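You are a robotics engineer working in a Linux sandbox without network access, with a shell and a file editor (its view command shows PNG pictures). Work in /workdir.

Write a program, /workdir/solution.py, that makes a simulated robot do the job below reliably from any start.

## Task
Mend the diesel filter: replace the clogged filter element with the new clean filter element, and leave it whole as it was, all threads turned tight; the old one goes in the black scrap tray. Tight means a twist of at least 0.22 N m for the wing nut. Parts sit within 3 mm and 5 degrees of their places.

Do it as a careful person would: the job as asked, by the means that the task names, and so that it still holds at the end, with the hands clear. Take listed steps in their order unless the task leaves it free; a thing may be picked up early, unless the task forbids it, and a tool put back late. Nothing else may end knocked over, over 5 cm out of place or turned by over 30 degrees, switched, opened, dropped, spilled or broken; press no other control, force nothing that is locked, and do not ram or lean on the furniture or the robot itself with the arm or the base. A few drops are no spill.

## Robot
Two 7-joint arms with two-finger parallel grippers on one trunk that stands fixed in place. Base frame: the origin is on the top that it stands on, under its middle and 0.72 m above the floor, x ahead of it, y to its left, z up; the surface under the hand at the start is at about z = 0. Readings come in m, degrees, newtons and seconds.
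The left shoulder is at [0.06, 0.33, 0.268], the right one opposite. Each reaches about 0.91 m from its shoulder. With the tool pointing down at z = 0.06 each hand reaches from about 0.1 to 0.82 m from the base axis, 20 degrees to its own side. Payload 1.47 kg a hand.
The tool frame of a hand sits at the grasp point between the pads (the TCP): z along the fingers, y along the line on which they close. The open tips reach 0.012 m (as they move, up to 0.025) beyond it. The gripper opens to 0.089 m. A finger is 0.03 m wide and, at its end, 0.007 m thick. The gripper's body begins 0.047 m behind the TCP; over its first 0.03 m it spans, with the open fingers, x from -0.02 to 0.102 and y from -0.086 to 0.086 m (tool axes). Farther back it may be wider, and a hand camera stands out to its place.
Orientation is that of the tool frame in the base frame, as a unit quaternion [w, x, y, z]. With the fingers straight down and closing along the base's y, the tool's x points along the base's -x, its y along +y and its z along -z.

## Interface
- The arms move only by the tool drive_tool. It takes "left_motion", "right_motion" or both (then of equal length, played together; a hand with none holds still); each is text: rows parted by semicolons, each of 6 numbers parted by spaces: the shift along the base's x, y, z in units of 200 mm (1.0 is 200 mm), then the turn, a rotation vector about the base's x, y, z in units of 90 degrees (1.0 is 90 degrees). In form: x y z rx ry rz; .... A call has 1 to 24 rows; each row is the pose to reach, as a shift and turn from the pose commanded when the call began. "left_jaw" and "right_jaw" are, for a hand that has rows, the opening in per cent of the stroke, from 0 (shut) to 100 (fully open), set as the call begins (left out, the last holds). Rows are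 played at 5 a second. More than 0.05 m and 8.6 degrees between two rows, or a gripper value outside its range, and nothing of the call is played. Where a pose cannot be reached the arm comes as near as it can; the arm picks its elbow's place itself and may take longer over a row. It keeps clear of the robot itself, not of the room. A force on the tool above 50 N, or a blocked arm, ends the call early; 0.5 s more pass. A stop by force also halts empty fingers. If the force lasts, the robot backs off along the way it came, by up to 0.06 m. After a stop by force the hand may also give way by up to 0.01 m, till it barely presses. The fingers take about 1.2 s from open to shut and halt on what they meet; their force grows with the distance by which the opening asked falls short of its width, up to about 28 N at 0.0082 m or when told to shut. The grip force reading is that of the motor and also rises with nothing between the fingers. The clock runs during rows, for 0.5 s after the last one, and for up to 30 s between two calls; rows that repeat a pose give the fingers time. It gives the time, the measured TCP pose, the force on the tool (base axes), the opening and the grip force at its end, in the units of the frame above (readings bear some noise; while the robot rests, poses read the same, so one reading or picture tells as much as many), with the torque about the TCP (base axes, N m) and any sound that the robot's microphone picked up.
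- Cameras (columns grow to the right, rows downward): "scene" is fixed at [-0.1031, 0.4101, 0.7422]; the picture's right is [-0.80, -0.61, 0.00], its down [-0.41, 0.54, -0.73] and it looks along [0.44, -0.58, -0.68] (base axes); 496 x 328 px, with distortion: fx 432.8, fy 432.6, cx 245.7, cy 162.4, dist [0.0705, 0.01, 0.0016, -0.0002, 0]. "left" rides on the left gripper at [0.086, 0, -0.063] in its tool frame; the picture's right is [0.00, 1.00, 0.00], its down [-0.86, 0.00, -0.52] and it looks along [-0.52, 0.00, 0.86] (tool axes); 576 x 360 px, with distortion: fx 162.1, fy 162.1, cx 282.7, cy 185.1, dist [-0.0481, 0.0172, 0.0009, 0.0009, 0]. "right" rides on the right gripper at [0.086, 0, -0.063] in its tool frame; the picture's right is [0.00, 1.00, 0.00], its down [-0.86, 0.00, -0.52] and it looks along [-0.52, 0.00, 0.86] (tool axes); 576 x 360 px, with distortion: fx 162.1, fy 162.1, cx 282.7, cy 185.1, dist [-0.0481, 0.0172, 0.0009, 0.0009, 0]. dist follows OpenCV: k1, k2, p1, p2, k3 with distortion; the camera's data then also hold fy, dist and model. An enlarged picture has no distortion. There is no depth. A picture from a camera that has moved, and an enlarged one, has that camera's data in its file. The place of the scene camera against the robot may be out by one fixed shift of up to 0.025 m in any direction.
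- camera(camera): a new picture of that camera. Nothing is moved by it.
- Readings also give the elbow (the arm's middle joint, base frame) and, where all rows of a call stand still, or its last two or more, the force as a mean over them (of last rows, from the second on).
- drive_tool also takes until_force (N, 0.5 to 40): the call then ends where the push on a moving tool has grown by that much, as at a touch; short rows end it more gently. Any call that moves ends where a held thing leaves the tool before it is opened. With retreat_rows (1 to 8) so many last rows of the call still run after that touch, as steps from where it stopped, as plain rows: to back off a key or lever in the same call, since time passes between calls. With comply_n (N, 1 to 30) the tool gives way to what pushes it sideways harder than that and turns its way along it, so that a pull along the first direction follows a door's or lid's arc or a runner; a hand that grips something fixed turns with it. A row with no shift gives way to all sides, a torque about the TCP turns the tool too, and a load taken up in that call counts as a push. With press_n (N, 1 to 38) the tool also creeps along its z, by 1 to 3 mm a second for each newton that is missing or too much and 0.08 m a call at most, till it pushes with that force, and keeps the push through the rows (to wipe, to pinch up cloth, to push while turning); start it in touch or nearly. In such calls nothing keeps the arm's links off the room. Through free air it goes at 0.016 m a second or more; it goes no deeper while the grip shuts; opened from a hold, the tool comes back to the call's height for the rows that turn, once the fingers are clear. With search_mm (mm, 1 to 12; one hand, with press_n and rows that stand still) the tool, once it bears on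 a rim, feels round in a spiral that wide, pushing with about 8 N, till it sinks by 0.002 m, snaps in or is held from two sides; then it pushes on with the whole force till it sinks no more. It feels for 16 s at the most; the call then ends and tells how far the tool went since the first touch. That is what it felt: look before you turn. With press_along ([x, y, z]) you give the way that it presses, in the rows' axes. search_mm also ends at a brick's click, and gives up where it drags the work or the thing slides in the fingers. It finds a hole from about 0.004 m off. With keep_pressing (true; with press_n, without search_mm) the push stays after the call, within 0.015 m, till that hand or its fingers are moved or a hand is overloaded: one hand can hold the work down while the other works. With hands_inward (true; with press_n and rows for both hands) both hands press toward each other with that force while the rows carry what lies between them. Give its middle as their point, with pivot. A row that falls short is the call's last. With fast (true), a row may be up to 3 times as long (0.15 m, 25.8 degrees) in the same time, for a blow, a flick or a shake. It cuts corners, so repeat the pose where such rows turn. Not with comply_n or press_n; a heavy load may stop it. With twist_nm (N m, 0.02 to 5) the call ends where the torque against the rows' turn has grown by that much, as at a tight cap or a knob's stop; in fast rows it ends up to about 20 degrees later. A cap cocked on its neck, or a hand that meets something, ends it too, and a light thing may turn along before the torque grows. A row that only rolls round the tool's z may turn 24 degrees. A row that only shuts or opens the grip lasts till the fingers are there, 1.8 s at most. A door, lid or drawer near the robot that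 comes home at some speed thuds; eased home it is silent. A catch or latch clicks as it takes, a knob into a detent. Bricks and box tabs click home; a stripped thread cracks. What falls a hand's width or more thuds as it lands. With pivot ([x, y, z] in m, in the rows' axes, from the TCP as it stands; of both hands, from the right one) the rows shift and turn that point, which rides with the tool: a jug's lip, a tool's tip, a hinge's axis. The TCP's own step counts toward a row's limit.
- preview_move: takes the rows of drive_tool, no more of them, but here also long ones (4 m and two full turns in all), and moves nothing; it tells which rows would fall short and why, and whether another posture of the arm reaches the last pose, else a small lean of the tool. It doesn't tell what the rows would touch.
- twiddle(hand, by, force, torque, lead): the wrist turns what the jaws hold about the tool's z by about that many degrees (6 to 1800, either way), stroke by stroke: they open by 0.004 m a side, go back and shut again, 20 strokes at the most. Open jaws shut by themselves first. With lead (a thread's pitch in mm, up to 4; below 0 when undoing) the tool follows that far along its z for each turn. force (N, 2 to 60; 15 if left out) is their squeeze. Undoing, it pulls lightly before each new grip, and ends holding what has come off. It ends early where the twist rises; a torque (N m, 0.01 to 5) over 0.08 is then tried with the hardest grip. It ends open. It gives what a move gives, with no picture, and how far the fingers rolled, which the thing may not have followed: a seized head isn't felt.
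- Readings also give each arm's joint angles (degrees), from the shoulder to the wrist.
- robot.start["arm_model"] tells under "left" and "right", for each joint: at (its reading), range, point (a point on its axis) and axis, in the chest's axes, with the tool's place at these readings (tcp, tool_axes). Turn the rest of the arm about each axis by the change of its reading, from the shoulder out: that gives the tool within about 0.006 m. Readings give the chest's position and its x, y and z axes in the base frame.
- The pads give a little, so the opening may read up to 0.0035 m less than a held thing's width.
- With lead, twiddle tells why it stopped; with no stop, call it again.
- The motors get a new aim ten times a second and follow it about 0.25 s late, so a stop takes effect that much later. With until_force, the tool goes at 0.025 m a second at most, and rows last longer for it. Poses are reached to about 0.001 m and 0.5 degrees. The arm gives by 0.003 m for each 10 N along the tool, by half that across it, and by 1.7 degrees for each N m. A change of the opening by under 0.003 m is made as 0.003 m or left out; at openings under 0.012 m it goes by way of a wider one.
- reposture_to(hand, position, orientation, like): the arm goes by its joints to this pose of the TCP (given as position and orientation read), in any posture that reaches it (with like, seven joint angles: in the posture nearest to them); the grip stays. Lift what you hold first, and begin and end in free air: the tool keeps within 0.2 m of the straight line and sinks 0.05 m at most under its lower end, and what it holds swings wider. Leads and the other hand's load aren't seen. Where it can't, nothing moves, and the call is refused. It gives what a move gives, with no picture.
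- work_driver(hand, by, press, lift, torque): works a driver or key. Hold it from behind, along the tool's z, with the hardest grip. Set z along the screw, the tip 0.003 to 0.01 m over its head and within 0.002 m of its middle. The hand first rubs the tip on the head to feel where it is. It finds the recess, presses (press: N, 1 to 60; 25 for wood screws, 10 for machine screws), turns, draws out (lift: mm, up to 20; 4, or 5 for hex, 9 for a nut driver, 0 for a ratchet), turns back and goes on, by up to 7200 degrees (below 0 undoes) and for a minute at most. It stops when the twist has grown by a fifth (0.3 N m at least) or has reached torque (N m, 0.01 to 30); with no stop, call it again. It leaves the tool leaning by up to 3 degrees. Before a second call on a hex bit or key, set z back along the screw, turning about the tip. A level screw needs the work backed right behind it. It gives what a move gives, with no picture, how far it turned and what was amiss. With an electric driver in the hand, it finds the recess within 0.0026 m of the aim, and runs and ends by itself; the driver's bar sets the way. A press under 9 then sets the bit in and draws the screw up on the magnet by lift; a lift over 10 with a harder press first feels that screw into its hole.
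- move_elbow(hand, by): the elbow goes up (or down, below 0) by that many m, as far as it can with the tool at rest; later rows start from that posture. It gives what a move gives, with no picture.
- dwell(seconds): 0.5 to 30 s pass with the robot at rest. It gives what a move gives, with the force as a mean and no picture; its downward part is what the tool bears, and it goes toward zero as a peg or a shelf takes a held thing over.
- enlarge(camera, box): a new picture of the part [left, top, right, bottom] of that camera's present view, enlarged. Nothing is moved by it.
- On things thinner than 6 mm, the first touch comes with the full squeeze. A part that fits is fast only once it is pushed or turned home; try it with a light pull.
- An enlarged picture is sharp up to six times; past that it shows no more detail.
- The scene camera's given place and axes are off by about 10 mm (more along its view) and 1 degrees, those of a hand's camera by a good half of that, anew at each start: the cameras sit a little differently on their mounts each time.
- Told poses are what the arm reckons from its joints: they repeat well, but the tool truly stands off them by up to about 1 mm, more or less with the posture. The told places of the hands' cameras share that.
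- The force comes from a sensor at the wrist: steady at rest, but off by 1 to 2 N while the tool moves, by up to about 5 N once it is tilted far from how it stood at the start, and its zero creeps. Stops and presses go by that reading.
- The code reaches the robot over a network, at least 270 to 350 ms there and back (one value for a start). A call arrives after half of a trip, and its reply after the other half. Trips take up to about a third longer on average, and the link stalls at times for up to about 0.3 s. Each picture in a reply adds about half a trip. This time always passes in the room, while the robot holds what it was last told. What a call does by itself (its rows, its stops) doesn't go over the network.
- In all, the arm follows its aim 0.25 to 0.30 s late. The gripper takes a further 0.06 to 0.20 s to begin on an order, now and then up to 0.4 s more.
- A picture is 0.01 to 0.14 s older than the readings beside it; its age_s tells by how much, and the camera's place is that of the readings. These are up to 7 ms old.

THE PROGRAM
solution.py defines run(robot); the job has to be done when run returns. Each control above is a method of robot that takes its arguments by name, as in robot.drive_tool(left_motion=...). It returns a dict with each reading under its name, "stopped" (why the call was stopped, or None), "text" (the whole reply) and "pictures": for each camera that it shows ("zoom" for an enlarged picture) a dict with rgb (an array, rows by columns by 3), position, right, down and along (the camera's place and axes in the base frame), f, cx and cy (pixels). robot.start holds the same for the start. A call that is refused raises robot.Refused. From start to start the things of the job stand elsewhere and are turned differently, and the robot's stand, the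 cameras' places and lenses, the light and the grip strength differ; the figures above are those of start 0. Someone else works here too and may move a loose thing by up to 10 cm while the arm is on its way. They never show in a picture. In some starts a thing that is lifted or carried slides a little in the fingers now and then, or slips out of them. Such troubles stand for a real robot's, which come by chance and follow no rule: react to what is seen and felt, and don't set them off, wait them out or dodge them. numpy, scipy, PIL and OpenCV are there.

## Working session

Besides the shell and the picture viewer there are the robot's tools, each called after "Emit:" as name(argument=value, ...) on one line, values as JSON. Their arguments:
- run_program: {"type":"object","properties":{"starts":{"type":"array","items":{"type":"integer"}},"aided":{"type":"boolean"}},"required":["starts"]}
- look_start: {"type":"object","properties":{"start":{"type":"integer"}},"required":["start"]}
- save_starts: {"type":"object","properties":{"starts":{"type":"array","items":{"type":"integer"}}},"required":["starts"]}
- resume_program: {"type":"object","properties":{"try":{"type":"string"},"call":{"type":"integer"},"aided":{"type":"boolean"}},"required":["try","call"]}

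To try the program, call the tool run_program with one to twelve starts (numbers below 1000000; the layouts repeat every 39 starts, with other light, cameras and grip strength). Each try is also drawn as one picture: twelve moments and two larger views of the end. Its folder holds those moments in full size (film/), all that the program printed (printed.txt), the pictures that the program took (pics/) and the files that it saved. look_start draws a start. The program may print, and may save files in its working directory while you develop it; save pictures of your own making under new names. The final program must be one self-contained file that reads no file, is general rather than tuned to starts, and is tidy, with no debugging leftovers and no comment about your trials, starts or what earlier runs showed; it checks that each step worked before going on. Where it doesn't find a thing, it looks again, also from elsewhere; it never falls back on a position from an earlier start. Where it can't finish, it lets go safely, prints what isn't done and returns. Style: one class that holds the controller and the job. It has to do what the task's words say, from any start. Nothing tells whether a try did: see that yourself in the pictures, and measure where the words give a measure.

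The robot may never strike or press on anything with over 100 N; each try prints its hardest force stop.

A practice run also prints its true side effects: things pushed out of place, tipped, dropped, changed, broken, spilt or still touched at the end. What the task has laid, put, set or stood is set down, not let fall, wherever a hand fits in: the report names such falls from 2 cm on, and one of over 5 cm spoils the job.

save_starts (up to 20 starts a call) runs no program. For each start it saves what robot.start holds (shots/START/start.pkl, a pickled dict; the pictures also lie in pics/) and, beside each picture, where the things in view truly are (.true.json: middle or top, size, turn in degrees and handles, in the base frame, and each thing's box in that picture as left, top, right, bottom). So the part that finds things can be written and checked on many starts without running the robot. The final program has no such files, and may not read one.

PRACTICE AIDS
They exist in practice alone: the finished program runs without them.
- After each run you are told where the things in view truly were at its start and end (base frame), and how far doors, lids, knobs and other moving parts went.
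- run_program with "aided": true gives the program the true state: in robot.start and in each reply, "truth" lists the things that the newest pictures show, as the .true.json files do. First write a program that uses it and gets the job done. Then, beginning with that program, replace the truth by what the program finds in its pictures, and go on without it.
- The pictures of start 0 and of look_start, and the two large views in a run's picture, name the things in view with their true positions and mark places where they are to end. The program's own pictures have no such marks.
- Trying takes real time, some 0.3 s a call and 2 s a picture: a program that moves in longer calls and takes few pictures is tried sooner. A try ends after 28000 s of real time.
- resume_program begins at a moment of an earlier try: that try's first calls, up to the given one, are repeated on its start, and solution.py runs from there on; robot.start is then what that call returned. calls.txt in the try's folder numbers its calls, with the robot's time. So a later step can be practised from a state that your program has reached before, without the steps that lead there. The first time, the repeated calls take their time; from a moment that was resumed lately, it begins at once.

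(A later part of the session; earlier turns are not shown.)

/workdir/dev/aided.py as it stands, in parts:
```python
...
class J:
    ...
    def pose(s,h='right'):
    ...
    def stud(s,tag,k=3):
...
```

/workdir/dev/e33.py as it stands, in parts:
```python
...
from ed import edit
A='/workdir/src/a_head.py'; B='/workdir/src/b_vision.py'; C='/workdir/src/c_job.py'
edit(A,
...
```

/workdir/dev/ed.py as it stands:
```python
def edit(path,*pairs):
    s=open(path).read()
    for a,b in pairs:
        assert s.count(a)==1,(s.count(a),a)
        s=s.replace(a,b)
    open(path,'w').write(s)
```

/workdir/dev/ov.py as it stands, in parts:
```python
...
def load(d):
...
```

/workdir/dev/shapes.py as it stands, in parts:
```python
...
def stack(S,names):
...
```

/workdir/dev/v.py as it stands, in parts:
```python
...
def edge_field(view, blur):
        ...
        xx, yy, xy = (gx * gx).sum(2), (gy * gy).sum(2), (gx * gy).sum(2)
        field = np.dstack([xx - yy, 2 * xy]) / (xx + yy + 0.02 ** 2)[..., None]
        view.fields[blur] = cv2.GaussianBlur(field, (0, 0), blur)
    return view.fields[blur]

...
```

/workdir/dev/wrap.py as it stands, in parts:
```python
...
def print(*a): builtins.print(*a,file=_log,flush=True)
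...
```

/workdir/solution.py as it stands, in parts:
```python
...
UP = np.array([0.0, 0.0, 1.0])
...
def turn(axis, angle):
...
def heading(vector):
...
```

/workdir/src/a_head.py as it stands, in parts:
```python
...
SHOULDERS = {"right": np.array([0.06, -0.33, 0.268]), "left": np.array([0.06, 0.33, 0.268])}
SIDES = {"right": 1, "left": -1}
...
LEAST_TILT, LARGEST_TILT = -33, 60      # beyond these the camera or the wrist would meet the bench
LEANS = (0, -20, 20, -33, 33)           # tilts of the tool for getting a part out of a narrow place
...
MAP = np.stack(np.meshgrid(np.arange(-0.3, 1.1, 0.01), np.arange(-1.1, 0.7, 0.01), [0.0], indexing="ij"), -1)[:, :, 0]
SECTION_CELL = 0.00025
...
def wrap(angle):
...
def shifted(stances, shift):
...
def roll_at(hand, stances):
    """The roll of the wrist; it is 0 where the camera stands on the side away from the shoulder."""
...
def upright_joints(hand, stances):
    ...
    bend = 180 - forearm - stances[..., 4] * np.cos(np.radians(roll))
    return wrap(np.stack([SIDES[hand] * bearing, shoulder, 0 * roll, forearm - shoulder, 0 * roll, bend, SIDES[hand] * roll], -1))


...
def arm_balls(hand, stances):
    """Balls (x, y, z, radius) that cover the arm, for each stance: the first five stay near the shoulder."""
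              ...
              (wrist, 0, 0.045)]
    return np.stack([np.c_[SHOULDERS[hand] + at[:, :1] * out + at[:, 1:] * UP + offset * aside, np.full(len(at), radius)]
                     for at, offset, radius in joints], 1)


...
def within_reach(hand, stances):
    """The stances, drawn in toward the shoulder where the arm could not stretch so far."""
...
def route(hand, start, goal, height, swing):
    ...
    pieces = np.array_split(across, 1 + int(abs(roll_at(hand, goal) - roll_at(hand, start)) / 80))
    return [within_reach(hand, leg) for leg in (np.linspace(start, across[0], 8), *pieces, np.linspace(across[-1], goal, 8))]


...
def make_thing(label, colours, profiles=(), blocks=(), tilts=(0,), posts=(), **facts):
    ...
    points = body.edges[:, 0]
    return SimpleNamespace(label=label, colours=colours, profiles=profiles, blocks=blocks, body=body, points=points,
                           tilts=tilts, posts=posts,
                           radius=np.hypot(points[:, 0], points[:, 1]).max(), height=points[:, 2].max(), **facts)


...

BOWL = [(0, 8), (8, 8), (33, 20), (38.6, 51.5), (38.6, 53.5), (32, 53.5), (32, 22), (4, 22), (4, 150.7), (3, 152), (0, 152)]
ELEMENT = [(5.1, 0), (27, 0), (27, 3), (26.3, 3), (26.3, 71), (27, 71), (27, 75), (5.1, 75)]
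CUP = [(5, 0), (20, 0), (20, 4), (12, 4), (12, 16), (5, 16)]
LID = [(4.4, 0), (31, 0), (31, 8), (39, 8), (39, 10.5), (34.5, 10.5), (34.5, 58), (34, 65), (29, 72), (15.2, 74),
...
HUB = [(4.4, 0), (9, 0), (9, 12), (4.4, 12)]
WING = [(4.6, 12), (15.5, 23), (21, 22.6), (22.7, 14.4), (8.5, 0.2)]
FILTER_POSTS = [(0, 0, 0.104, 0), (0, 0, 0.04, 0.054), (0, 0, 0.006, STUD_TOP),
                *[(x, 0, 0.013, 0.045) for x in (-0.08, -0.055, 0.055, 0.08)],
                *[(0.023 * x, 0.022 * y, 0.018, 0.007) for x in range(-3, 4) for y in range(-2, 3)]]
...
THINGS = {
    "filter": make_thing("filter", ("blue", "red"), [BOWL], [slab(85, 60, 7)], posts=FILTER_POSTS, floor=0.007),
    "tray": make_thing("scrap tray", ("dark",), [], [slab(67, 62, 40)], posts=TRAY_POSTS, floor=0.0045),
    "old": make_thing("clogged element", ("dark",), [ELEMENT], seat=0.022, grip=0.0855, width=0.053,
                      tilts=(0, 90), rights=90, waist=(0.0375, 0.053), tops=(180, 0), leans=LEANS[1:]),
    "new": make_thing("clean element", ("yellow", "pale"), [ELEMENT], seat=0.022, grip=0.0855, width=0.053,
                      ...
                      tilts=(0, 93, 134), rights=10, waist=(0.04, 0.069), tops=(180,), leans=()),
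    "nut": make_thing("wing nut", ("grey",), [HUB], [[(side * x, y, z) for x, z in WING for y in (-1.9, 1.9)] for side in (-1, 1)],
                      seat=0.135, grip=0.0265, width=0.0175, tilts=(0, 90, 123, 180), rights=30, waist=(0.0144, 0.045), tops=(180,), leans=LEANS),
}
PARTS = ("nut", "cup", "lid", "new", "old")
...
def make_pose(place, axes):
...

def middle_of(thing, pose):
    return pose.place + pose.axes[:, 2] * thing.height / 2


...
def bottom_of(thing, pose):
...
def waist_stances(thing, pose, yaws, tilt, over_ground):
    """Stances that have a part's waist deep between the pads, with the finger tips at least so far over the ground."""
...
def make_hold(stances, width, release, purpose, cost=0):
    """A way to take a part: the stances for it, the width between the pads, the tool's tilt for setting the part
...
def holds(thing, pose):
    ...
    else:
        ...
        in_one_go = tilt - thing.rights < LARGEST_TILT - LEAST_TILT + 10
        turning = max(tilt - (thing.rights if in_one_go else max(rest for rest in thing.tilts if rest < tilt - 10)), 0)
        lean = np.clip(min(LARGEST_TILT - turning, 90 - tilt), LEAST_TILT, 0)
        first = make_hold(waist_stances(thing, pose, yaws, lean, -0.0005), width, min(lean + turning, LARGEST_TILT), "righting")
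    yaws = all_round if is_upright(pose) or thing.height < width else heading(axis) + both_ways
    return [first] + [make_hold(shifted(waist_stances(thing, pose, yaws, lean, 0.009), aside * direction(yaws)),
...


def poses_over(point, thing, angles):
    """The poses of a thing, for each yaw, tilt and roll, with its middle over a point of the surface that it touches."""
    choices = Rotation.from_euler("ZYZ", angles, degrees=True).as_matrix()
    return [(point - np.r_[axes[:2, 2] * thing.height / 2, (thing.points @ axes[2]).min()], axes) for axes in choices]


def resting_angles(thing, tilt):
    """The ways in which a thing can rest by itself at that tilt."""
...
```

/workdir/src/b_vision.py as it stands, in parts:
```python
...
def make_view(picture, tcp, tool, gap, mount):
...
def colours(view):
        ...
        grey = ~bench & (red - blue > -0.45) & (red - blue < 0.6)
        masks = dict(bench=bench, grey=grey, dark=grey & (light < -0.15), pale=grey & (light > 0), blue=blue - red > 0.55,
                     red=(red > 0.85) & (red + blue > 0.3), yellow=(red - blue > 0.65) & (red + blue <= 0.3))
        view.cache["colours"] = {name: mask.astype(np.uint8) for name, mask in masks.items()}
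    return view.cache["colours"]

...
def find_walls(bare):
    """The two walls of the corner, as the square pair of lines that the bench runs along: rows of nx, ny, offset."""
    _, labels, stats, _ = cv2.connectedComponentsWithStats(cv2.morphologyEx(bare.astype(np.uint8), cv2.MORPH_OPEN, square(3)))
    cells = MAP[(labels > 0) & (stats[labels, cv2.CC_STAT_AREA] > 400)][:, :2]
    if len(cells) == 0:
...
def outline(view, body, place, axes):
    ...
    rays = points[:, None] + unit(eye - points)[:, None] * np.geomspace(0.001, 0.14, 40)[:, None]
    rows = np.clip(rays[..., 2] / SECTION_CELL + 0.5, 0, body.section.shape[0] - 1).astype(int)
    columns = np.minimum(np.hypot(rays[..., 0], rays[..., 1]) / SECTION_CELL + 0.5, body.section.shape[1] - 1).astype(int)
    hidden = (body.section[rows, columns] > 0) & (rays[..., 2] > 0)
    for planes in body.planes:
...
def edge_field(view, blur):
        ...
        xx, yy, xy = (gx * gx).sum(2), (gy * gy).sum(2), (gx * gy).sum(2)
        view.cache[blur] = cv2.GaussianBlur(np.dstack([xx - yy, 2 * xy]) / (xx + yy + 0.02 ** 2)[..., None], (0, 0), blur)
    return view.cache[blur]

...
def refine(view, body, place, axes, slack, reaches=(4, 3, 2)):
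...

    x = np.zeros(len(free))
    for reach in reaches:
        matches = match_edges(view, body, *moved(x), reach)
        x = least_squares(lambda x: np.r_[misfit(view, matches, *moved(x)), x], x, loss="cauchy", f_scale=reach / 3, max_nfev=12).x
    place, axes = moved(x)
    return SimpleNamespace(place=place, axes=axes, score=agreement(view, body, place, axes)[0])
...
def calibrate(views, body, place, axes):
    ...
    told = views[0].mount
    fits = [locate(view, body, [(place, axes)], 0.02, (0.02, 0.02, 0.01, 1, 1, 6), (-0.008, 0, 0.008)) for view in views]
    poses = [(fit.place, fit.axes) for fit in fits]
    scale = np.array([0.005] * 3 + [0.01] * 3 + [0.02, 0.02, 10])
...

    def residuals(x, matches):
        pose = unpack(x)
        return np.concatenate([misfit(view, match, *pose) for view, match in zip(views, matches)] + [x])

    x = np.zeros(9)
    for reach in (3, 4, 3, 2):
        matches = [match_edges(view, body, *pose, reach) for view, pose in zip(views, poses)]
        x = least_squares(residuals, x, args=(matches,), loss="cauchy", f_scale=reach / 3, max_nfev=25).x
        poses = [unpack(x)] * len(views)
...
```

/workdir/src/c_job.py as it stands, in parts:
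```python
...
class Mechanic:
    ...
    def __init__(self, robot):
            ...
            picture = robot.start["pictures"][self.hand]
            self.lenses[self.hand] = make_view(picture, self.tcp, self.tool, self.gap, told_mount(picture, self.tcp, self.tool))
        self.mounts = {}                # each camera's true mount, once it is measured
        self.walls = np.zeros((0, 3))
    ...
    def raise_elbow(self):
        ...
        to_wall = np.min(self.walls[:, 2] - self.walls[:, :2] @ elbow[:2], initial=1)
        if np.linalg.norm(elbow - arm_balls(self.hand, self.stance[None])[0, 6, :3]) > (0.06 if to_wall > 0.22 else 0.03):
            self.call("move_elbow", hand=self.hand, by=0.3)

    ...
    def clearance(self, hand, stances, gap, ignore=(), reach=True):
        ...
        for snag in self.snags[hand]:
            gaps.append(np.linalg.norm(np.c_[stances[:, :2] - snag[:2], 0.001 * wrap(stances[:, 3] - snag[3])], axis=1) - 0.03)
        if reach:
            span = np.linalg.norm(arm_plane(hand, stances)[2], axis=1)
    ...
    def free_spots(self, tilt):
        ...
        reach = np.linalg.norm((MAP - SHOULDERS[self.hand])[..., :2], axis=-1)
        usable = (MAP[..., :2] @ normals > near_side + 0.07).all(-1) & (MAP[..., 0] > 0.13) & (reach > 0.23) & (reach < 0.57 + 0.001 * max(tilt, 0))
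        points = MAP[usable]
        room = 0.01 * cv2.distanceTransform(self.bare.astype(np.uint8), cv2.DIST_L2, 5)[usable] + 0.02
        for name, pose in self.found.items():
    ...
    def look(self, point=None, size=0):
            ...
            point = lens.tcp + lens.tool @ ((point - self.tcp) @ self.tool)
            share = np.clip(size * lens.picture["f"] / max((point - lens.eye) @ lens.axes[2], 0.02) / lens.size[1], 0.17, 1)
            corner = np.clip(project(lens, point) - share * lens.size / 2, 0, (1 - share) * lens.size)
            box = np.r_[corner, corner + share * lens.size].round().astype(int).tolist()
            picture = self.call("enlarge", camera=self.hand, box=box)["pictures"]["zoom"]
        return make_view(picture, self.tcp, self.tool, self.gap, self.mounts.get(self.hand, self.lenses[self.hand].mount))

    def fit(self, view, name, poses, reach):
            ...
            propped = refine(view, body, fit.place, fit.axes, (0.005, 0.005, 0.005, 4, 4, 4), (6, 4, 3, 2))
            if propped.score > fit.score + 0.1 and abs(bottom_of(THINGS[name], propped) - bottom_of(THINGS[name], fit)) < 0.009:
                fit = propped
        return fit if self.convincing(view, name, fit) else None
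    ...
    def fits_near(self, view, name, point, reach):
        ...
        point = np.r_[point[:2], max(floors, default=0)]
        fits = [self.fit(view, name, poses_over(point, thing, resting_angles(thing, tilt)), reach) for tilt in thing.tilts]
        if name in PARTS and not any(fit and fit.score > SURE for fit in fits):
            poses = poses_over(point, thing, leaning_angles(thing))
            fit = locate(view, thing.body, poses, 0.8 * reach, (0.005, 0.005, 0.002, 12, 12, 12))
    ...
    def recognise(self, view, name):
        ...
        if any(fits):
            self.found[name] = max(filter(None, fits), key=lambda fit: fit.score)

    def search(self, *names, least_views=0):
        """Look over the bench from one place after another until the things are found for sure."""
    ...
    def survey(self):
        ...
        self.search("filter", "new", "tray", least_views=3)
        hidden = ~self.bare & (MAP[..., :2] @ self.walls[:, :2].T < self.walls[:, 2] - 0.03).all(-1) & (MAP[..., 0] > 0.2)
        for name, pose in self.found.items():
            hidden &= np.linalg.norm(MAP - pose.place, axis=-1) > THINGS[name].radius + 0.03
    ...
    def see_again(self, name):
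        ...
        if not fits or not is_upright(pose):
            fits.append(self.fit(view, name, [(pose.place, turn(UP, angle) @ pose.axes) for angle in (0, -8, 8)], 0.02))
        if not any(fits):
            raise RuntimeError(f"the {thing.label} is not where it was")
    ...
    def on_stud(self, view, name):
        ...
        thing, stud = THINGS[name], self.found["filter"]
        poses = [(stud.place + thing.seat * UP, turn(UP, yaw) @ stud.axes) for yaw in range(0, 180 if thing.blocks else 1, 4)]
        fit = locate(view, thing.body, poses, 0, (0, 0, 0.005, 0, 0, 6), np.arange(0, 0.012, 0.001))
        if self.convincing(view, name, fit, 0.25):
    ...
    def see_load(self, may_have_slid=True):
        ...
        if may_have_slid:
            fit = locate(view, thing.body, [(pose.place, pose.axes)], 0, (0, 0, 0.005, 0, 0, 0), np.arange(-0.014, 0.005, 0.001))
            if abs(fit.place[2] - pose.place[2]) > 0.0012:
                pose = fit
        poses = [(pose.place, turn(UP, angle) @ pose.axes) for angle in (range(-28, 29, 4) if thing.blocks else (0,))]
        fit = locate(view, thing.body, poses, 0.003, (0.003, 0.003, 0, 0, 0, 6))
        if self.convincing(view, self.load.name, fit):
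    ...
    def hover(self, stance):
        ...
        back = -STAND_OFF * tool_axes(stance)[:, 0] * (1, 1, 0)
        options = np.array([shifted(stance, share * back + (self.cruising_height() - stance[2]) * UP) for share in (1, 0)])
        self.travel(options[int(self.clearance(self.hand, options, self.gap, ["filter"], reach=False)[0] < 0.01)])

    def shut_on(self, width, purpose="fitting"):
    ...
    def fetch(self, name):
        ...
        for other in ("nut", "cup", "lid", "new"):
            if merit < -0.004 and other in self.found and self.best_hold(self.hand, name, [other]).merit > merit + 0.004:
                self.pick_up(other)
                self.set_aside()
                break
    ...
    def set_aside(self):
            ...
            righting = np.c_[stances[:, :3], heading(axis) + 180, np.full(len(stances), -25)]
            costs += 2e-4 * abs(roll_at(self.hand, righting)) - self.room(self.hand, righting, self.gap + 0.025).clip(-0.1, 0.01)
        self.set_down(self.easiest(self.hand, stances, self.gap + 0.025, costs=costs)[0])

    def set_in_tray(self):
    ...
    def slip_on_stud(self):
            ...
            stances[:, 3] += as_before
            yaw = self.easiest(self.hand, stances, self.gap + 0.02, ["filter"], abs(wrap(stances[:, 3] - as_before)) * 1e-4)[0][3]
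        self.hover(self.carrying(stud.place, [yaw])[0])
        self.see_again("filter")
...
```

Emit:
resume_program(try="027_start42", call=323, aided=true)

```text
start 42: the program ran to its end; ended at 1352 s after 284 calls; force stops 0; side effects: none; picture: runs/030_start42/film.png
truly, at the start (base frame, m): filter bowl middle [0.196, -0.031, 0.076], turned -140.0 degrees; clean filter element middle [0.286, 0.177, 0.038], turned -66.0 degrees; filter lid middle [0.196, -0.031, 0.091], turned -140.0 degrees; wing nut middle [0.196, -0.031, 0.147], turned -140.0 degrees; scrap top [0.249, -0.294, 0.004], turned -85.0 degrees; black scrap tray middle [0.249, -0.294, 0.02], turned -85.0 degrees; leaflet middle [0.623, -0.004, 0.133], turned -75.0 degrees
truly, at the end (base frame, m): filter bowl middle [0.193, -0.03, 0.076], turned -141.0 degrees; filter lid middle [0.192, -0.03, 0.091], turned -155.0 degrees; wing nut middle [0.193, -0.03, 0.147], turned 128.0 degrees; clogged filter element middle [0.267, -0.275, 0.042], turned 164.0 degrees; scrap top [0.249, -0.294, 0.004], turned -85.0 degrees; black scrap tray middle [0.249, -0.294, 0.02], turned -85.0 degrees
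```

```bash
cd /workdir && grep -v "fit\[.* NO" runs/030_start42/log.txt | cut -c1-190 | head -90; tail -5 runs/030_start42/log.txt
```

```text
 616 #0 survey
 616 #0 tighten_nut
 616 #0  put_on nut
 627 #6   recognise nut
 627 #14      fit[9] nut ok s=0.33 c=0.54 [538.0 -44.1 23.0] y-29 t180 err=[10.0 -1.1 -1.5] tilt=61
 627 #14      fit[9] nut ok s=0.51 c=0.87 [522.0 -38.0 -0.8] y81 t60 err=[3.4 1.6 -8.1] tilt=61
 627 #14   choose nut {'right': (35, 0), 'left': (35, 7)}
 627 #14   use right
 627 #14   fetch nut
 627 #14    pick_up nut
 627 #14       hold moving [537.0 -42.2 27.7] roll -149 tilt -20 release -20 merit -23.7
 713 #19       fit[10] nut ok s=0.47 c=0.94 [519.8 -38.6 7.6] y88 t61 err=[1.2 1.0 0.1] tilt=61
 713 #19       fit[10] nut ok s=0.46 c=0.94 [520.0 -38.6 7.3] y89 t61 err=[1.4 0.9 -0.1] tilt=61
 724 #21       feel 3 to z 36.0 TOUCH p=[526.9 -42.7 58.1] yaw=-0 roll=-148 tilt=-20 F=[ 0.6  0.  -0.2] Tz=-0.01 gap=70.0 j3=-15
 724 #21     FAIL pick_up the open fingers have met something p=[526.9 -42.7 58.1] yaw=-0 roll=-148 tilt=-20 F=[ 0.6  0.  -0.2] Tz=-0.01 gap=70.0 j3=-15
Trying again: the open fingers have met something.
 724 #21 back_off
 728 #23 tighten_nut
 728 #23  put_on nut
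 728 #23   choose nut {'right': (35, 0), 'left': (35, 7)}
 728 #23   use right
 728 #23   fetch nut
 728 #23    pick_up nut
 728 #23       hold moving [520.6 -42.9 32.3] roll -148 tilt 0 release 0 merit -21.9
 738 #26       fit[11] nut ok s=0.48 c=0.94 [520.8 -38.9 7.3] y83 t70 err=[1.0 0.5 -0.8] tilt=70
 738 #26       fit[11] nut ok s=0.33 c=0.96 [521.2 -38.9 7.6] y86 t61 err=[0.5 0.2 1.1] tilt=70
 750 #28       feel 3 to z 31.5 TOUCH p=[523.0 -43.1 44.2] yaw=0 roll=-148 tilt=0 F=[ 0.5 -0.2 -0.2] Tz=0.00 gap=70.0 j3=-8
 752 #29       shut p=[522.5 -42.9 44.5] yaw=0 roll=-148 tilt=-0 F=[0.4 0.  0.4] Tz=0.00 gap=0.0 j3=-8
 752 #29     FAIL pick_up the fingers have missed their hold p=[522.5 -42.9 44.5] yaw=0 roll=-148 tilt=-0 F=[0.4 0.  0.4] Tz=0.00 gap=0.0 j3=-8
Trying again: the fingers have missed their hold.
 752 #29 back_off
 757 #31 tighten_nut
 757 #31  put_on nut
 757 #31   choose nut {'right': (35, 0), 'left': (35, 7)}
 757 #31   use right
 757 #31   fetch nut
 757 #31    pick_up nut
 757 #31       hold moving [532.6 -44.0 35.8] roll 1 tilt 33 release 33 merit -25.0
 771 #36       swung p=[506.7 -59.3 205.4] yaw=-150 roll=1 tilt=33 F=[ 1.  -0.1  0. ] Tz=0.04 gap=70.0 j3=-1 [ 31.7  -4.2  -0.6 140.1  -2.6  11.3   3.4]
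 773 #38       fit[12] nut ok s=0.34 c=0.73 [519.4 -48.8 9.0] y47 t90 err=[-0.1 0.4 -2.0] tilt=78
 773 #38       fit[12] nut ok s=0.50 c=0.73 [520.0 -48.6 10.7] y49 t81 err=[-0.0 0.3 1.5] tilt=78
 785 #40       feel 3 to z 38.4 TOUCH p=[528.4 -59.5 39.2] yaw=-150 roll=0 tilt=33 F=[0.9 0.1 0.1] Tz=0.04 gap=70.0 j3=-6
 788 #41       shut p=[528.7 -59.3 39.9] yaw=-150 roll=0 tilt=33 F=[ 0.9 -0.1  0.2] Tz=0.04 gap=12.1 j3=-6
 789 #42   set_aside
 789 #42      easiest right [401.3 -32.6 38.6] roll -0 tilt 33 merit 35
 789 #42    set_down
 794 #44       swung p=[528.2 -59.5 223.0] yaw=-150 roll=0 tilt=-0 F=[ 0.4  0.1 -0.2] Tz=-0.01 gap=12.1 j3=3 [ 27.7  13.8   2.6 100.5  -0.8  65.8   0.9]
 801 #48       swung p=[401.4 -32.2 222.2] yaw=-139 roll=-0 tilt=33 F=[ 1.  -0.2 -0.1] Tz=0.05 gap=12.1 j3=-0 [ 41.3 -19.9  -0.2 152.2   0.4  14.7  -0.6]
 807 #50       feel 6 to z 58.6 free p=[400.6 -31.9 59.1] yaw=-139 roll=-0 tilt=33 F=[ 0.9 -0.2  0.2] Tz=0.05 gap=12.1 j3=-6
 810 #51       feel 2.5 to z 30.6 TOUCH p=[401.5 -32.6 39.6] yaw=-139 roll=-0 tilt=33 F=[ 1.  -0.4  0.6] Tz=0.06 gap=12.1 j3=-5
 813 #54       fit[13] nut ok s=0.53 c=0.71 [395.8 -28.6 9.0] y42 t90 err=[-0.5 -0.2 -0.0] tilt=90
 813 #54       fit[13] nut ok s=0.53 c=0.72 [395.9 -28.9 6.7] y42 t89 err=[-0.5 -0.5 -2.1] tilt=90
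 813 #54   choose nut {'right': (35, 0), 'left': (35, 7)}
 813 #54   use right
 813 #54   fetch nut
 813 #54    pick_up nut
 813 #54       hold righting [405.5 -39.6 20.7] roll 88 tilt 0 release 59 merit 35.0
 821 #56       swung p=[379.2 -53.1 205.4] yaw=-139 roll=-1 tilt=0 F=[0.5 0.2 0.1] Tz=-0.01 gap=32.5 j3=-1 [ 41.7  -7.6  -0.7 129.2  -0.2  58.3  -0.4]
 828 #60       fit[14] nut ok s=0.51 c=0.62 [396.6 -28.2 9.0] y42 t90 err=[0.3 0.2 -0.0] tilt=90
 828 #60       fit[14] nut ok s=0.50 c=0.63 [395.7 -27.3 6.7] y42 t89 err=[-0.7 1.1 -2.1] tilt=90
 836 #62       feel 3 to z 23.1 free p=[403.4 -35.1 23.7] yaw=-229 roll=89 tilt=0 F=[0.5 0.1 0.3] Tz=0.00 gap=70.4 j3=4
 839 #64       shut p=[402.9 -34.7 24.1] yaw=-228 roll=89 tilt=-0 F=[0.7 1.1 2.9] Tz=0.00 gap=45.2 j3=4
 841 #65   set_aside
 841 #65      easiest right [419.9 59.8 19.8] roll 0 tilt 60 merit 5
 841 #65    set_down
 842 #66     STOP stopped in row 2 (right hand): the held thing left the tool; the commanded pose is now the measured one
 842 #66     FAIL set_down the part has slipped from the fingers p=[402.3 -35.4 93.4] yaw=-228 roll=89 tilt=-0 F=[0.3 0.6 0.1] Tz=-0.01 gap=0.0 j3=5
Trying again: the part has slipped from the fingers.
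 842 #66 back_off
 847 #68 tighten_nut
 847 #68  put_on nut
 860 #74   recognise nut
 860 #75      fit[17] nut ok s=0.48 c=0.75 [405.8 -37.7 14.1] y39 t123 err=[-0.1 0.8 -0.2] tilt=122
 860 #81      fit[23] nut ok s=0.39 c=0.58 [532.9 83.6 12.8] y5 t119 err=[123.3 119.9 -0.8] tilt=122
 860 #88   choose nut {'right': (35, 0), 'left': (35, 7)}
 860 #88   use right
 860 #88   fetch nut
 860 #88    pick_up nut
 860 #88       hold righting [414.4 -48.5 27.4] roll 90 tilt -33 release 60 merit 22.8
 969 #91       fit[31] nut ok s=0.46 c=0.69 [405.6 -37.8 14.1] y38 t123 err=[-0.4 0.6 -0.2] tilt=122
 969 #91       fit[31] nut ok s=0.46 c=0.70 [405.6 -37.8 14.1] y38 t123 err=[-0.4 0.6 -0.2] tilt=122
 977 #93       feel 3 to z 27.4 free p=[414.8 -48.7 27.4] yaw=-232 roll=90 tilt=-33 F=[0.7 0.  0.5] Tz=0.04 gap=70.0 j3=-4
 980 #95       shut p=[414.5 -48.4 28.0] yaw=-232 roll=90 tilt=-33 F=[0.1 0.2 2.7] Tz=0.06 gap=46.1 j3=-4
 982 #96   set_aside
 982 #96      easiest right [415.9 55.3 17.4] roll 0 tilt 60 merit -0
 982 #96    set_down
 992 #100       swung p=[415.3 55.0 214.4] yaw=-133 roll=-0 tilt=60 F=[ 0.9  0.4 -0.2] Tz=0.05 gap=46.1 j3=-2 [ 49.3   3.2  -2.1 154.2  -0.2 -37.5   0.1]
 999 #102       feel 6 to z 37.4 free p=[415.5 55.0 37.5] yaw=-133 roll=0 tilt=60 F=[1.1 0.5 0.4] Tz=0.06 gap=46.1 j3=1
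1001 #103       feel 2.5 to z 9.4 TOUCH p=[416.1 55.6 25.0] yaw=-133 roll=0 tilt=60 F=[1.  0.1 0.9] Tz=0.09 gap=46.1 j3=1
1004 #106       fit[32] nut ok s=0.60 c=0.42 [429.4 68.4 0.0] y137 t0 err=[-0.6 0.4 -0.5] tilt=0
1346 #278    fit[52] filter ok s=0.47 c=0.49 [192.5 -29.8 0.0] y38 t0 err=[-0.5 0.2 -0.0] tilt=0
1346 #278    fit[52] nut ok s=0.47 c=0.57 [192.5 -29.8 134.9] y128 t0 err=[-0.5 0.2 -0.6] tilt=0
1346 #278 leave
1346 #278  back_off
END real 1154 cpu 214 elbow-wall 0.213 right slip_on_stud 123 elbow-dev 0.069 right tighten_nut 190
```

```bash
cd /workdir && ls runs/027_start43; cat > /tmp/c.py <<'E'
import pickle,glob,sys
for d in sorted(glob.glob('/workdir/runs/%s_*'%sys.argv[1])):
    db=pickle.load(open(d+'/db.pkl','rb'))
    a,b=db[3]['truth'],db[-1]['truth']
    print(d[14:],' | '.join('%s %s>%s t%s'%(k.split()[-1][:4]+k[:3],a.get(k,{}).get('yaw'),b.get(k,{}).get('yaw'),b.get(k,{}).get('tilt')) for k in ('filter bowl','filter lid','brass clamp cup','clean filter element','clogged filter element')))
E
python3 /tmp/c.py 027; python3 - <<'E'
import pickle
db=pickle.load(open('/workdir/runs/027_start43/db.pkl','rb'))
for k,v in db[-1]['truth'].items(): print(k,v)
E
```

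```text
calls.txt
db.pkl
film
film.png
log.txt
pics
printed.txt
solution.py
state.pkl
027_start39 bowlfil -107.0>-107.0 t0 | lidfil -107.0>-67.0 t0 | cupbra None>-120.0 t0 | elemcle 158.0>-129.0 t0 | elemclo None>-161.0 t0
027_start42 bowlfil -140.0>-140.0 t0 | lidfil -140.0>-129.0 t0 | cupbra None>163.0 t0 | elemcle -66.0>-26.0 t0 | elemclo None>164.0 t0
027_start43 bowlfil -106.0>-106.0 t0 | lidfil -106.0>-69.0 t0 | cupbra None>-136.0 t0 | elemcle -55.0>19.0 t1 | elemclo None>-150.0 t0
027_start44 bowlfil -92.0>-92.0 t0 | lidfil -92.0>15.0 t0 | cupbra None>-10.0 t0 | elemcle -29.0>53.0 t0 | elemclo None>-142.0 t0
027_start45 bowlfil -132.0>-133.0 t0 | lidfil -132.0>-107.0 t0 | cupbra None>-36.0 t0 | elemcle -93.0>-57.0 t0 | elemclo None>177.0 t0
027_start46 bowlfil -5.0>-5.0 t0 | lidfil -5.0>-5.0 t0 | cupbra None>29.0 t0 | elemcle 75.0>70.0 t0 | elemclo None>-75.0 t0
027_start47 bowlfil -64.0>-64.0 t0 | lidfil -64.0>12.0 t0 | cupbra None>72.0 t0 | elemcle 147.0>-96.0 t0 | elemclo None>-81.0 t0
027_start49 bowlfil -82.0>-82.0 t0 | lidfil -82.0>-67.0 t0 | cupbra None>0.0 t0 | elemcle -166.0>-68.0 t0 | elemclo None>-122.0 t0
027_start57 bowlfil -126.0>-126.0 t0 | lidfil -126.0>-97.0 t0 | cupbra None>-140.0 t0 | elemcle -35.0>154.0 t0 | elemclo None>-135.0 t0
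027_start61 bowlfil -84.0>-84.0 t0 | lidfil -84.0>-46.0 t0 | cupbra None>-53.0 t0 | elemcle 124.0>91.0 t0 | elemclo None>-89.0 t0
027_start63 bowlfil -167.0>-168.0 t0 | lidfil -167.0>130.0 t0 | cupbra None>129.0 t0 | elemcle -176.0>-159.0 t0 | elemclo None>179.0 t0
027_start72 bowlfil -85.0>-85.0 t0 | lidfil -85.0>54.0 t0 | cupbra None>-96.0 t0 | elemcle 149.0>-151.0 t0 | elemclo None>-91.0 t0
filter bowl {'name': 'filter bowl', 'centre': [0.162, 0.014, 0.076], 'size': [0.176, 0.12, 0.152], 'yaw': -106.0, 'tilt': 0, 'foot_top_z': [0.0, 0.152]}
clean filter element {'name': 'clean filter element', 'centre': [0.161, 0.014, 0.06], 'size': [0.054, 0.054, 0.075], 'yaw': 19.0, 'tilt': 1, 'foot_top_z': [0.022, 0.098]}
filter lid {'name': 'filter lid', 'centre': [0.162, 0.015, 0.091], 'size': [0.075, 0.075, 0.089], 'yaw': -69.0, 'tilt': 0, 'foot_top_z': [0.046, 0.135]}
wing nut {'name': 'wing nut', 'centre': [0.162, 0.014, 0.147], 'size': [0.046, 0.018, 0.023], 'yaw': -38.0, 'tilt': 0, 'foot_top_z': [0.135, 0.158]}
scrap {'name': 'scrap', 'top': [0.369, -0.241, 0.004], 'size': [0.134, 0.124], 'yaw': -99.0}
black scrap tray {'name': 'black scrap tray', 'centre': [0.369, -0.241, 0.02], 'size': [0.14, 0.13, 0.04], 'yaw': -99.0, 'tilt': 0, 'foot_top_z': [0.0, 0.04]}
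leaflet {'name': 'leaflet', 'centre': [0.63, 0.038, 0.133], 'size': [0.42, 0.193, 0.265], 'yaw': -106.0, 'tilt': 0, 'foot_top_z': [0.0, 0.265]}
brass clamp cup {'name': 'brass clamp cup', 'centre': [0.162, 0.014, 0.105], 'size': [0.04, 0.038, 0.016], 'yaw': -136.0, 'tilt': 0, 'foot_top_z': [0.097, 0.113]}
clogged filter element {'name': 'clogged filter element', 'centre': [0.375, -0.247, 0.042], 'size': [0.054, 0.054, 0.075], 'yaw': -150.0, 'tilt': 0, 'foot_top_z': [0.004, 0.079]}
```

```bash
cd /workdir && cat > /tmp/c.py <<'E'
import pickle,glob,sys
for d in sorted(glob.glob('/workdir/runs/%s_*'%sys.argv[1])):
    db=pickle.load(open(d+'/db.pkl','rb'))
    out=[];last=None
    for e in db:
        y=e['truth'].get(sys.argv[2],{}).get('yaw')
        if y!=last: out.append('%s:%d'%(e['tag'][:9],y)); last=y
    print(d[14:],' '.join(out))
E
python3 /tmp/c.py 027 "filter lid"; python3 /tmp/c.py 030 "filter lid";  python3 /tmp/c.py 027 "brass clamp cup"
```

```text
027_start39 survey:-107 lift_from:-108 set_down:-134 slip_on_s:-61 slip_on_s:-66 tighten_n:-67
027_start42 survey:-140 set_down:-168 slip_on_s:-129
027_start43 survey:-106 set_down:-146 slip_on_s:-70 slip_on_s:-69
027_start44 survey:-92 lift_from:-93 set_down:-72 slip_on_s:15
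027_start45 survey:-132 set_down:-153 slip_on_s:-107 put_on:-106 tighten_n:-107
027_start46 survey:-5 set_down:-1 slip_on_s:-6 slip_on_s:-5
027_start47 survey:-64 set_down:-103 slip_on_s:13 put_on:12
027_start49 survey:-82 set_down:-166 slip_on_s:-66 tighten_n:-67
027_start57 survey:-126 set_down:-150 slip_on_s:-96 put_on:-97
027_start61 survey:-84 set_down:-144 pick_up:-146 slip_on_s:-46
027_start63 survey:-167 set_down:120 pick_up:118 slip_on_s:130
027_start72 survey:-85 set_down:-81 set_down:-42 slip_on_s:53 slip_on_s:54
030_start42 put_on:-129 tighten_n:-155
027_start39 lift_from:-107 lift_from:-108 set_down:169 pick_up:170 slip_on_s:-121 slip_on_s:-120
027_start42 lift_from:-140 set_down:128 pick_up:127 slip_on_s:166 slip_on_s:163
027_start43 lift_from:-106 set_down:148 slip_on_s:-136
027_start44 lift_from:-92 set_down:-96 slip_on_s:-10
027_start45 lift_from:-132 set_down:-79 pick_up:-85 slip_on_s:-36
027_start46 lift_from:-5 set_down:35 slip_on_s:29
027_start47 lift_from:-64 set_down:-149 pick_up:-147 put_on:-148 set_down:-41 pick_up:-42 slip_on_s:73 slip_on_s:72
027_start49 lift_from:-82 set_down:-98 pick_up:-101 slip_on_s:1 tighten_n:0
027_start57 lift_from:-126 set_down:166 slip_on_s:-144 slip_on_s:-141 put_on:-140
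027_start61 lift_from:-84 set_down:-149 slip_on_s:-54 slip_on_s:-53
027_start63 lift_from:-167 lift_from:-168 set_down:125 slip_on_s:137 slip_on_s:135 slip_on_s:129
027_start72 lift_from:-85 set_down:173 slip_on_s:-96
```

```bash
cd /workdir && cp -r src src_v5 && python3 - <<'E'
import sys; sys.path.insert(0,'dev')
from ed import edit
edit('src/c_job.py',
('''        self.found[name] = max(filter(None, fits), key=lambda fit: fit.score)
        return view
''','''        fit = self.found[name] = max(filter(None, fits), key=lambda fit: fit.score)
        if not thing.blocks:        # a round part does not show how it is turned, so that is carried over
            fit.axes = fit.axes @ turn(UP, heading(pose.axes[:, 0] @ fit.axes))
        return view
'''))
E
python3 dev/build.py final; awk 'length>120 {print FILENAME":"FNR": "length}' src/*.py | tr '\n' ' '; python3 -m pyflakes solution.py; python3 -m pycodestyle --max-line-length=120 solution.py | head; for w in $(grep -oE "^[A-Z_]+( |,)" solution.py | tr -d ', '); do n=$(grep -ow $w solution.py | wc -l); [ $n -lt 2 ] && echo unused $w; done; for w in $(grep -oE "def [a-z_]+" solution.py | cut -c5-); do n=$(grep -ow $w solution.py | wc -l); [ $n -lt 2 ] && echo unused $w; done; wc solution.py
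```

```text
src/a_head.py:143: 130 src/a_head.py:173: 121 src/a_head.py:218: 125 src/a_head.py:276: 124 src/a_head.py:304: 131 src/a_head.py:305: 146 src/a_head.py:389: 128 src/a_head.py:397: 121 src/b_vision.py:62: 122 src/b_vision.py:117: 126 src/b_vision.py:151: 122 src/b_vision.py:176: 122 src/b_vision.py:228: 131 src/b_vision.py:252: 121 src/c_job.py:12: 128 src/c_job.py:108: 122 src/c_job.py:206: 127 src/c_job.py:282: 148 src/c_job.py:305: 124 src/c_job.py:309: 122 src/c_job.py:317: 128 src/c_job.py:333: 123 src/c_job.py:377: 122 src/c_job.py:404: 126 src/c_job.py:434: 129 src/c_job.py:456: 123 src/c_job.py:549: 121 src/c_job.py:578: 129 src/c_job.py:595: 122 src/c_job.py:623: 130 unused __init__
 1517  9797 81254 solution.py
python3.13: No module named pyflakes
python3.13: No module named pycodestyle
```

```bash
cd /workdir && python3 - <<'E'
import sys; sys.path.insert(0,'dev')
from ed import edit
edit('src/a_head.py',
('''    return wrap(np.stack([SIDES[hand] * bearing, shoulder, 0 * roll, forearm - shoulder, 0 * roll, bend, SIDES[hand] * roll], -1))
''','''    side, zero = SIDES[hand], np.zeros_like(roll)
    return wrap(np.stack([side * bearing, shoulder, zero, forearm - shoulder, zero, bend, side * roll], -1))
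'''),
('''    return np.stack([np.c_[SHOULDERS[hand] + at[:, :1] * out + at[:, 1:] * UP + offset * aside, np.full(len(at), radius)]
                     for at, offset, radius in joints], 1)
''','''    balls = [np.c_[SHOULDERS[hand] + at[:, :1] * out + at[:, 1:] * UP + offset * aside, np.full(len(at), radius)]
             for at, offset, radius in joints]
    return np.stack(balls, 1)
'''),
('''    return [within_reach(hand, leg) for leg in (np.linspace(start, across[0], 8), *pieces, np.linspace(across[-1], goal, 8))]
''','''    legs = [np.linspace(start, across[0], 8), *pieces, np.linspace(across[-1], goal, 8)]
    return [within_reach(hand, leg) for leg in legs]
'''),
('''    return SimpleNamespace(label=label, colours=colours, profiles=profiles, blocks=blocks, body=body, points=points,
                           tilts=tilts, posts=posts,
                           radius=np.hypot(points[:, 0], points[:, 1]).max(), height=points[:, 2].max(), **facts)
''','''    radius, height = np.hypot(points[:, 0], points[:, 1]).max(), points[:, 2].max()
    return SimpleNamespace(label=label, colours=colours, profiles=profiles, blocks=blocks, tilts=tilts, posts=posts,
                           body=body, points=points, radius=radius, height=height, **facts)
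'''),
('''BOWL = [(0, 8), (8, 8), (33, 20), (38.6, 51.5), (38.6, 53.5), (32, 53.5), (32, 22), (4, 22), (4, 150.7), (3, 152), (0, 152)]
''','''BOWL = [(0, 8), (8, 8), (33, 20), (38.6, 51.5), (38.6, 53.5), (32, 53.5), (32, 22), (4, 22), (4, 150.7), (3, 152),
        (0, 152)]
'''),
('''WING = [(4.6, 12), (15.5, 23), (21, 22.6), (22.7, 14.4), (8.5, 0.2)]
''','''WING = [(4.6, 12), (15.5, 23), (21, 22.6), (22.7, 14.4), (8.5, 0.2)]
WINGS = [[(side * x, y, z) for x, z in WING for y in (-1.9, 1.9)] for side in (-1, 1)]
'''),
('''    "nut": make_thing("wing nut", ("grey",), [HUB], [[(side * x, y, z) for x, z in WING for y in (-1.9, 1.9)] for side in (-1, 1)],
                      seat=0.135, grip=0.0265, width=0.0175, tilts=(0, 90, 123, 180), rights=30, waist=(0.0144, 0.045), tops=(180,), leans=LEANS),
''','''    "nut": make_thing("wing nut", ("grey",), [HUB], WINGS, seat=0.135, grip=0.0265, width=0.0175,
                      tilts=(0, 90, 123, 180), rights=30, waist=(0.0144, 0.045), tops=(180,), leans=LEANS),
'''),
('''        turning = max(tilt - (thing.rights if in_one_go else max(rest for rest in thing.tilts if rest < tilt - 10)), 0)
        lean = np.clip(min(LARGEST_TILT - turning, 90 - tilt), LEAST_TILT, 0)
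        first = make_hold(waist_stances(thing, pose, yaws, lean, -0.0005), width, min(lean + turning, LARGEST_TILT), "righting")
''','''        goal = thing.rights if in_one_go else max(rest for rest in thing.tilts if rest < tilt - 10)
        turning = max(tilt - goal, 0)
        lean = np.clip(min(LARGEST_TILT - turning, 90 - tilt), LEAST_TILT, 0)
        release = min(lean + turning, LARGEST_TILT)
        first = make_hold(waist_stances(thing, pose, yaws, lean, -0.0005), width, release, "righting")
'''),
('''    return [(point - np.r_[axes[:2, 2] * thing.height / 2, (thing.points @ axes[2]).min()], axes) for axes in choices]
''' if False else '''    choices = Rotation.from_euler("ZYZ", angles, degrees=True).as_matrix()
    return [(point - np.r_[axes[:2, 2] * thing.height / 2, (thing.points @ axes[2]).min()], axes) for axes in choices]
''','''    return [(point - np.r_[axes[:2, 2] * thing.height / 2, (thing.points @ axes[2]).min()], axes)
            for axes in Rotation.from_euler("ZYZ", angles, degrees=True).as_matrix()]
'''),
)
edit('src/b_vision.py',
('''        masks = dict(bench=bench, grey=grey, dark=grey & (light < -0.15), pale=grey & (light > 0), blue=blue - red > 0.55,
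                     red=(red > 0.85) & (red + blue > 0.3), yellow=(red - blue > 0.65) & (red + blue <= 0.3))
''','''        masks = dict(bench=bench, grey=grey, dark=grey & (light < -0.15), pale=grey & (light > 0),
                     blue=blue - red > 0.55, red=(red > 0.85) & (red + blue > 0.3),
                     yellow=(red - blue > 0.65) & (red + blue <= 0.3))
'''),
('''    _, labels, stats, _ = cv2.connectedComponentsWithStats(cv2.morphologyEx(bare.astype(np.uint8), cv2.MORPH_OPEN, square(3)))
''','''    bare = cv2.morphologyEx(bare.astype(np.uint8), cv2.MORPH_OPEN, square(3))
    _, labels, stats, _ = cv2.connectedComponentsWithStats(bare)
'''),
('''    rows = np.clip(rays[..., 2] / SECTION_CELL + 0.5, 0, body.section.shape[0] - 1).astype(int)
    columns = np.minimum(np.hypot(rays[..., 0], rays[..., 1]) / SECTION_CELL + 0.5, body.section.shape[1] - 1).astype(int)
''','''    rows, columns = (np.clip(length / SECTION_CELL + 0.5, 0, size - 1).astype(int)
                     for length, size in zip((rays[..., 2], np.hypot(rays[..., 0], rays[..., 1])), body.section.shape))
'''),
('''        view.cache[blur] = cv2.GaussianBlur(np.dstack([xx - yy, 2 * xy]) / (xx + yy + 0.02 ** 2)[..., None], (0, 0), blur)
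''','''        field = np.dstack([xx - yy, 2 * xy]) / (xx + yy + 0.02 ** 2)[..., None]
        view.cache[blur] = cv2.GaussianBlur(field, (0, 0), blur)
'''),
('''    x = np.zeros(len(free))
    for reach in reaches:
        matches = match_edges(view, body, *moved(x), reach)
        x = least_squares(lambda x: np.r_[misfit(view, matches, *moved(x)), x], x, loss="cauchy", f_scale=reach / 3, max_nfev=12).x
''','''    def residuals(x, matches):
        return np.r_[misfit(view, matches, *moved(x)), x]

    x = np.zeros(len(free))
    for reach in reaches:
        matches = match_edges(view, body, *moved(x), reach)
        x = least_squares(residuals, x, args=(matches,), loss="cauchy", f_scale=reach / 3, max_nfev=12).x
'''),
('''    fits = [locate(view, body, [(place, axes)], 0.02, (0.02, 0.02, 0.01, 1, 1, 6), (-0.008, 0, 0.008)) for view in views]
''','''    slack, lifts = (0.02, 0.02, 0.01, 1, 1, 6), (-0.008, 0, 0.008)
    fits = [locate(view, body, [(place, axes)], 0.02, slack, lifts) for view in views]
'''),
)
edit('src/c_job.py',
('''            self.lenses[self.hand] = make_view(picture, self.tcp, self.tool, self.gap, told_mount(picture, self.tcp, self.tool))
''','''            mount = told_mount(picture, self.tcp, self.tool)
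            self.lenses[self.hand] = make_view(picture, self.tcp, self.tool, self.gap, mount)
'''),
('''        if np.linalg.norm(elbow - arm_balls(self.hand, self.stance[None])[0, 6, :3]) > (0.06 if to_wall > 0.22 else 0.03):
''','''        drift = np.linalg.norm(elbow - arm_balls(self.hand, self.stance[None])[0, 6, :3])
        if drift > (0.06 if to_wall > 0.22 else 0.03):
'''),
('''            gaps.append(np.linalg.norm(np.c_[stances[:, :2] - snag[:2], 0.001 * wrap(stances[:, 3] - snag[3])], axis=1) - 0.03)
''','''            apart = np.c_[stances[:, :2] - snag[:2], 0.001 * wrap(stances[:, 3] - snag[3])]
            gaps.append(np.linalg.norm(apart, axis=1) - 0.03)
'''),
('''        usable = (MAP[..., :2] @ normals > near_side + 0.07).all(-1) & (MAP[..., 0] > 0.13) & (reach > 0.23) & (reach < 0.57 + 0.001 * max(tilt, 0))
''','''        usable = (MAP[..., :2] @ normals > near_side + 0.07).all(-1) & (MAP[..., 0] > 0.13)
        usable &= (reach > 0.23) & (reach < 0.57 + 0.001 * max(tilt, 0))
'''),
('''            share = np.clip(size * lens.picture["f"] / max((point - lens.eye) @ lens.axes[2], 0.02) / lens.size[1], 0.17, 1)
''','''            depth = max((point - lens.eye) @ lens.axes[2], 0.02)
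            share = np.clip(size * lens.picture["f"] / depth / lens.size[1], 0.17, 1)
'''),
('''        return make_view(picture, self.tcp, self.tool, self.gap, self.mounts.get(self.hand, self.lenses[self.hand].mount))
''','''        mount = self.mounts.get(self.hand, self.lenses[self.hand].mount)
        return make_view(picture, self.tcp, self.tool, self.gap, mount)
'''),
('''            if propped.score > fit.score + 0.1 and abs(bottom_of(THINGS[name], propped) - bottom_of(THINGS[name], fit)) < 0.009:
''','''            raised = bottom_of(THINGS[name], propped) - bottom_of(THINGS[name], fit)
            if propped.score > fit.score + 0.1 and abs(raised) < 0.009:
'''),
('''        fits = [self.fit(view, name, poses_over(point, thing, resting_angles(thing, tilt)), reach) for tilt in thing.tilts]
''','''        fits = [self.fit(view, name, poses_over(point, thing, resting_angles(thing, tilt)), reach)
                for tilt in thing.tilts]
'''),
('''        hidden = ~self.bare & (MAP[..., :2] @ self.walls[:, :2].T < self.walls[:, 2] - 0.03).all(-1) & (MAP[..., 0] > 0.2)
''','''        within_walls = (MAP[..., :2] @ self.walls[:, :2].T < self.walls[:, 2] - 0.03).all(-1)
        hidden = ~self.bare & within_walls & (MAP[..., 0] > 0.2)
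'''),
('''            fits.append(self.fit(view, name, [(pose.place, turn(UP, angle) @ pose.axes) for angle in (0, -8, 8)], 0.02))
''' if False else '''        poses = [(stud.place + thing.seat * UP, turn(UP, yaw) @ stud.axes) for yaw in range(0, 180 if thing.blocks else 1, 4)]
''','''        poses = turned(make_pose(stud.place + thing.seat * UP, stud.axes), range(0, 180 if thing.blocks else 1, 4))
'''),
('''            fits.append(self.fit(view, name, [(pose.place, turn(UP, angle) @ pose.axes) for angle in (0, -8, 8)], 0.02))
''','''            fits.append(self.fit(view, name, turned(pose, (0, -8, 8)), 0.02))
'''),
('''            fit = locate(view, thing.body, [(pose.place, pose.axes)], 0, (0, 0, 0.005, 0, 0, 0), np.arange(-0.014, 0.005, 0.001))
''','''            slides = np.arange(-0.014, 0.005, 0.001)
            fit = locate(view, thing.body, [(pose.place, pose.axes)], 0, (0, 0, 0.005, 0, 0, 0), slides)
'''),
('''        poses = [(pose.place, turn(UP, angle) @ pose.axes) for angle in (range(-28, 29, 4) if thing.blocks else (0,))]
''','''        poses = turned(pose, range(-28, 29, 4) if thing.blocks else (0,))
'''),
('''        options = np.array([shifted(stance, share * back + (self.cruising_height() - stance[2]) * UP) for share in (1, 0)])
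        self.travel(options[int(self.clearance(self.hand, options, self.gap, ["filter"], reach=False)[0] < 0.01)])
''','''        over = shifted(stance, (self.cruising_height() - stance[2]) * UP)
        room = self.clearance(self.hand, shifted(over, back)[None], self.gap, ["filter"], reach=False)[0]
        self.travel(over if room < 0.01 else shifted(over, back))
'''),
('''            if merit < -0.004 and other in self.found and self.best_hold(self.hand, name, [other]).merit > merit + 0.004:
                self.pick_up(other)
''','''            crowded = merit < -0.004 and other in self.found
            if crowded and self.best_hold(self.hand, name, [other]).merit > merit + 0.004:
                self.pick_up(other)
'''),
('''            costs += 2e-4 * abs(roll_at(self.hand, righting)) - self.room(self.hand, righting, self.gap + 0.025).clip(-0.1, 0.01)
''','''            costs += 2e-4 * abs(roll_at(self.hand, righting))
            costs -= self.room(self.hand, righting, self.gap + 0.025).clip(-0.1, 0.01)
'''),
('''            yaw = self.easiest(self.hand, stances, self.gap + 0.02, ["filter"], abs(wrap(stances[:, 3] - as_before)) * 1e-4)[0][3]
''','''            costs = 1e-4 * abs(wrap(stances[:, 3] - as_before))
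            yaw = self.easiest(self.hand, stances, self.gap + 0.02, ["filter"], costs)[0][3]
'''),
)
edit('src/a_head.py',
('''def middle_of(thing, pose):''','''def turned(pose, angles):
    """The pairs of place and axes for a pose turned about the upright by each of the angles."""
    return [(pose.place, turn(UP, angle) @ pose.axes) for angle in angles]


def middle_of(thing, pose):'''))
E
python3 dev/build.py final; awk 'length>120 {print FILENAME":"FNR": "length": "$0}' src/*.py
```

```text
src/a_head.py:409: 121:     """The poses of a thing, for each yaw, tilt and roll, with its middle over a point of the surface that it touches."""
src/c_job.py:608: 122:         """Whether a part lies on the bench, or the clogged element in the tray. If that has fallen in, it is set anew."""
```

```bash
cd /workdir && python3 - <<'E'
import sys; sys.path.insert(0,'dev')
from ed import edit
edit('src/a_head.py',
('"""The poses of a thing, for each yaw, tilt and roll, with its middle over a point of the surface that it touches."""','"""The poses of a thing, for each yaw, tilt and roll, with its middle over a point of the surface under it."""'))
edit('src/c_job.py',
('"""Whether a part lies on the bench, or the clogged element in the tray. If that has fallen in, it is set anew."""','"""Whether a part lies on the bench, or the clogged element in the tray; one that fell in is set anew."""'))
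E
python3 dev/build.py dev "dict(jpg=1)"
```

```text
(no output)
```

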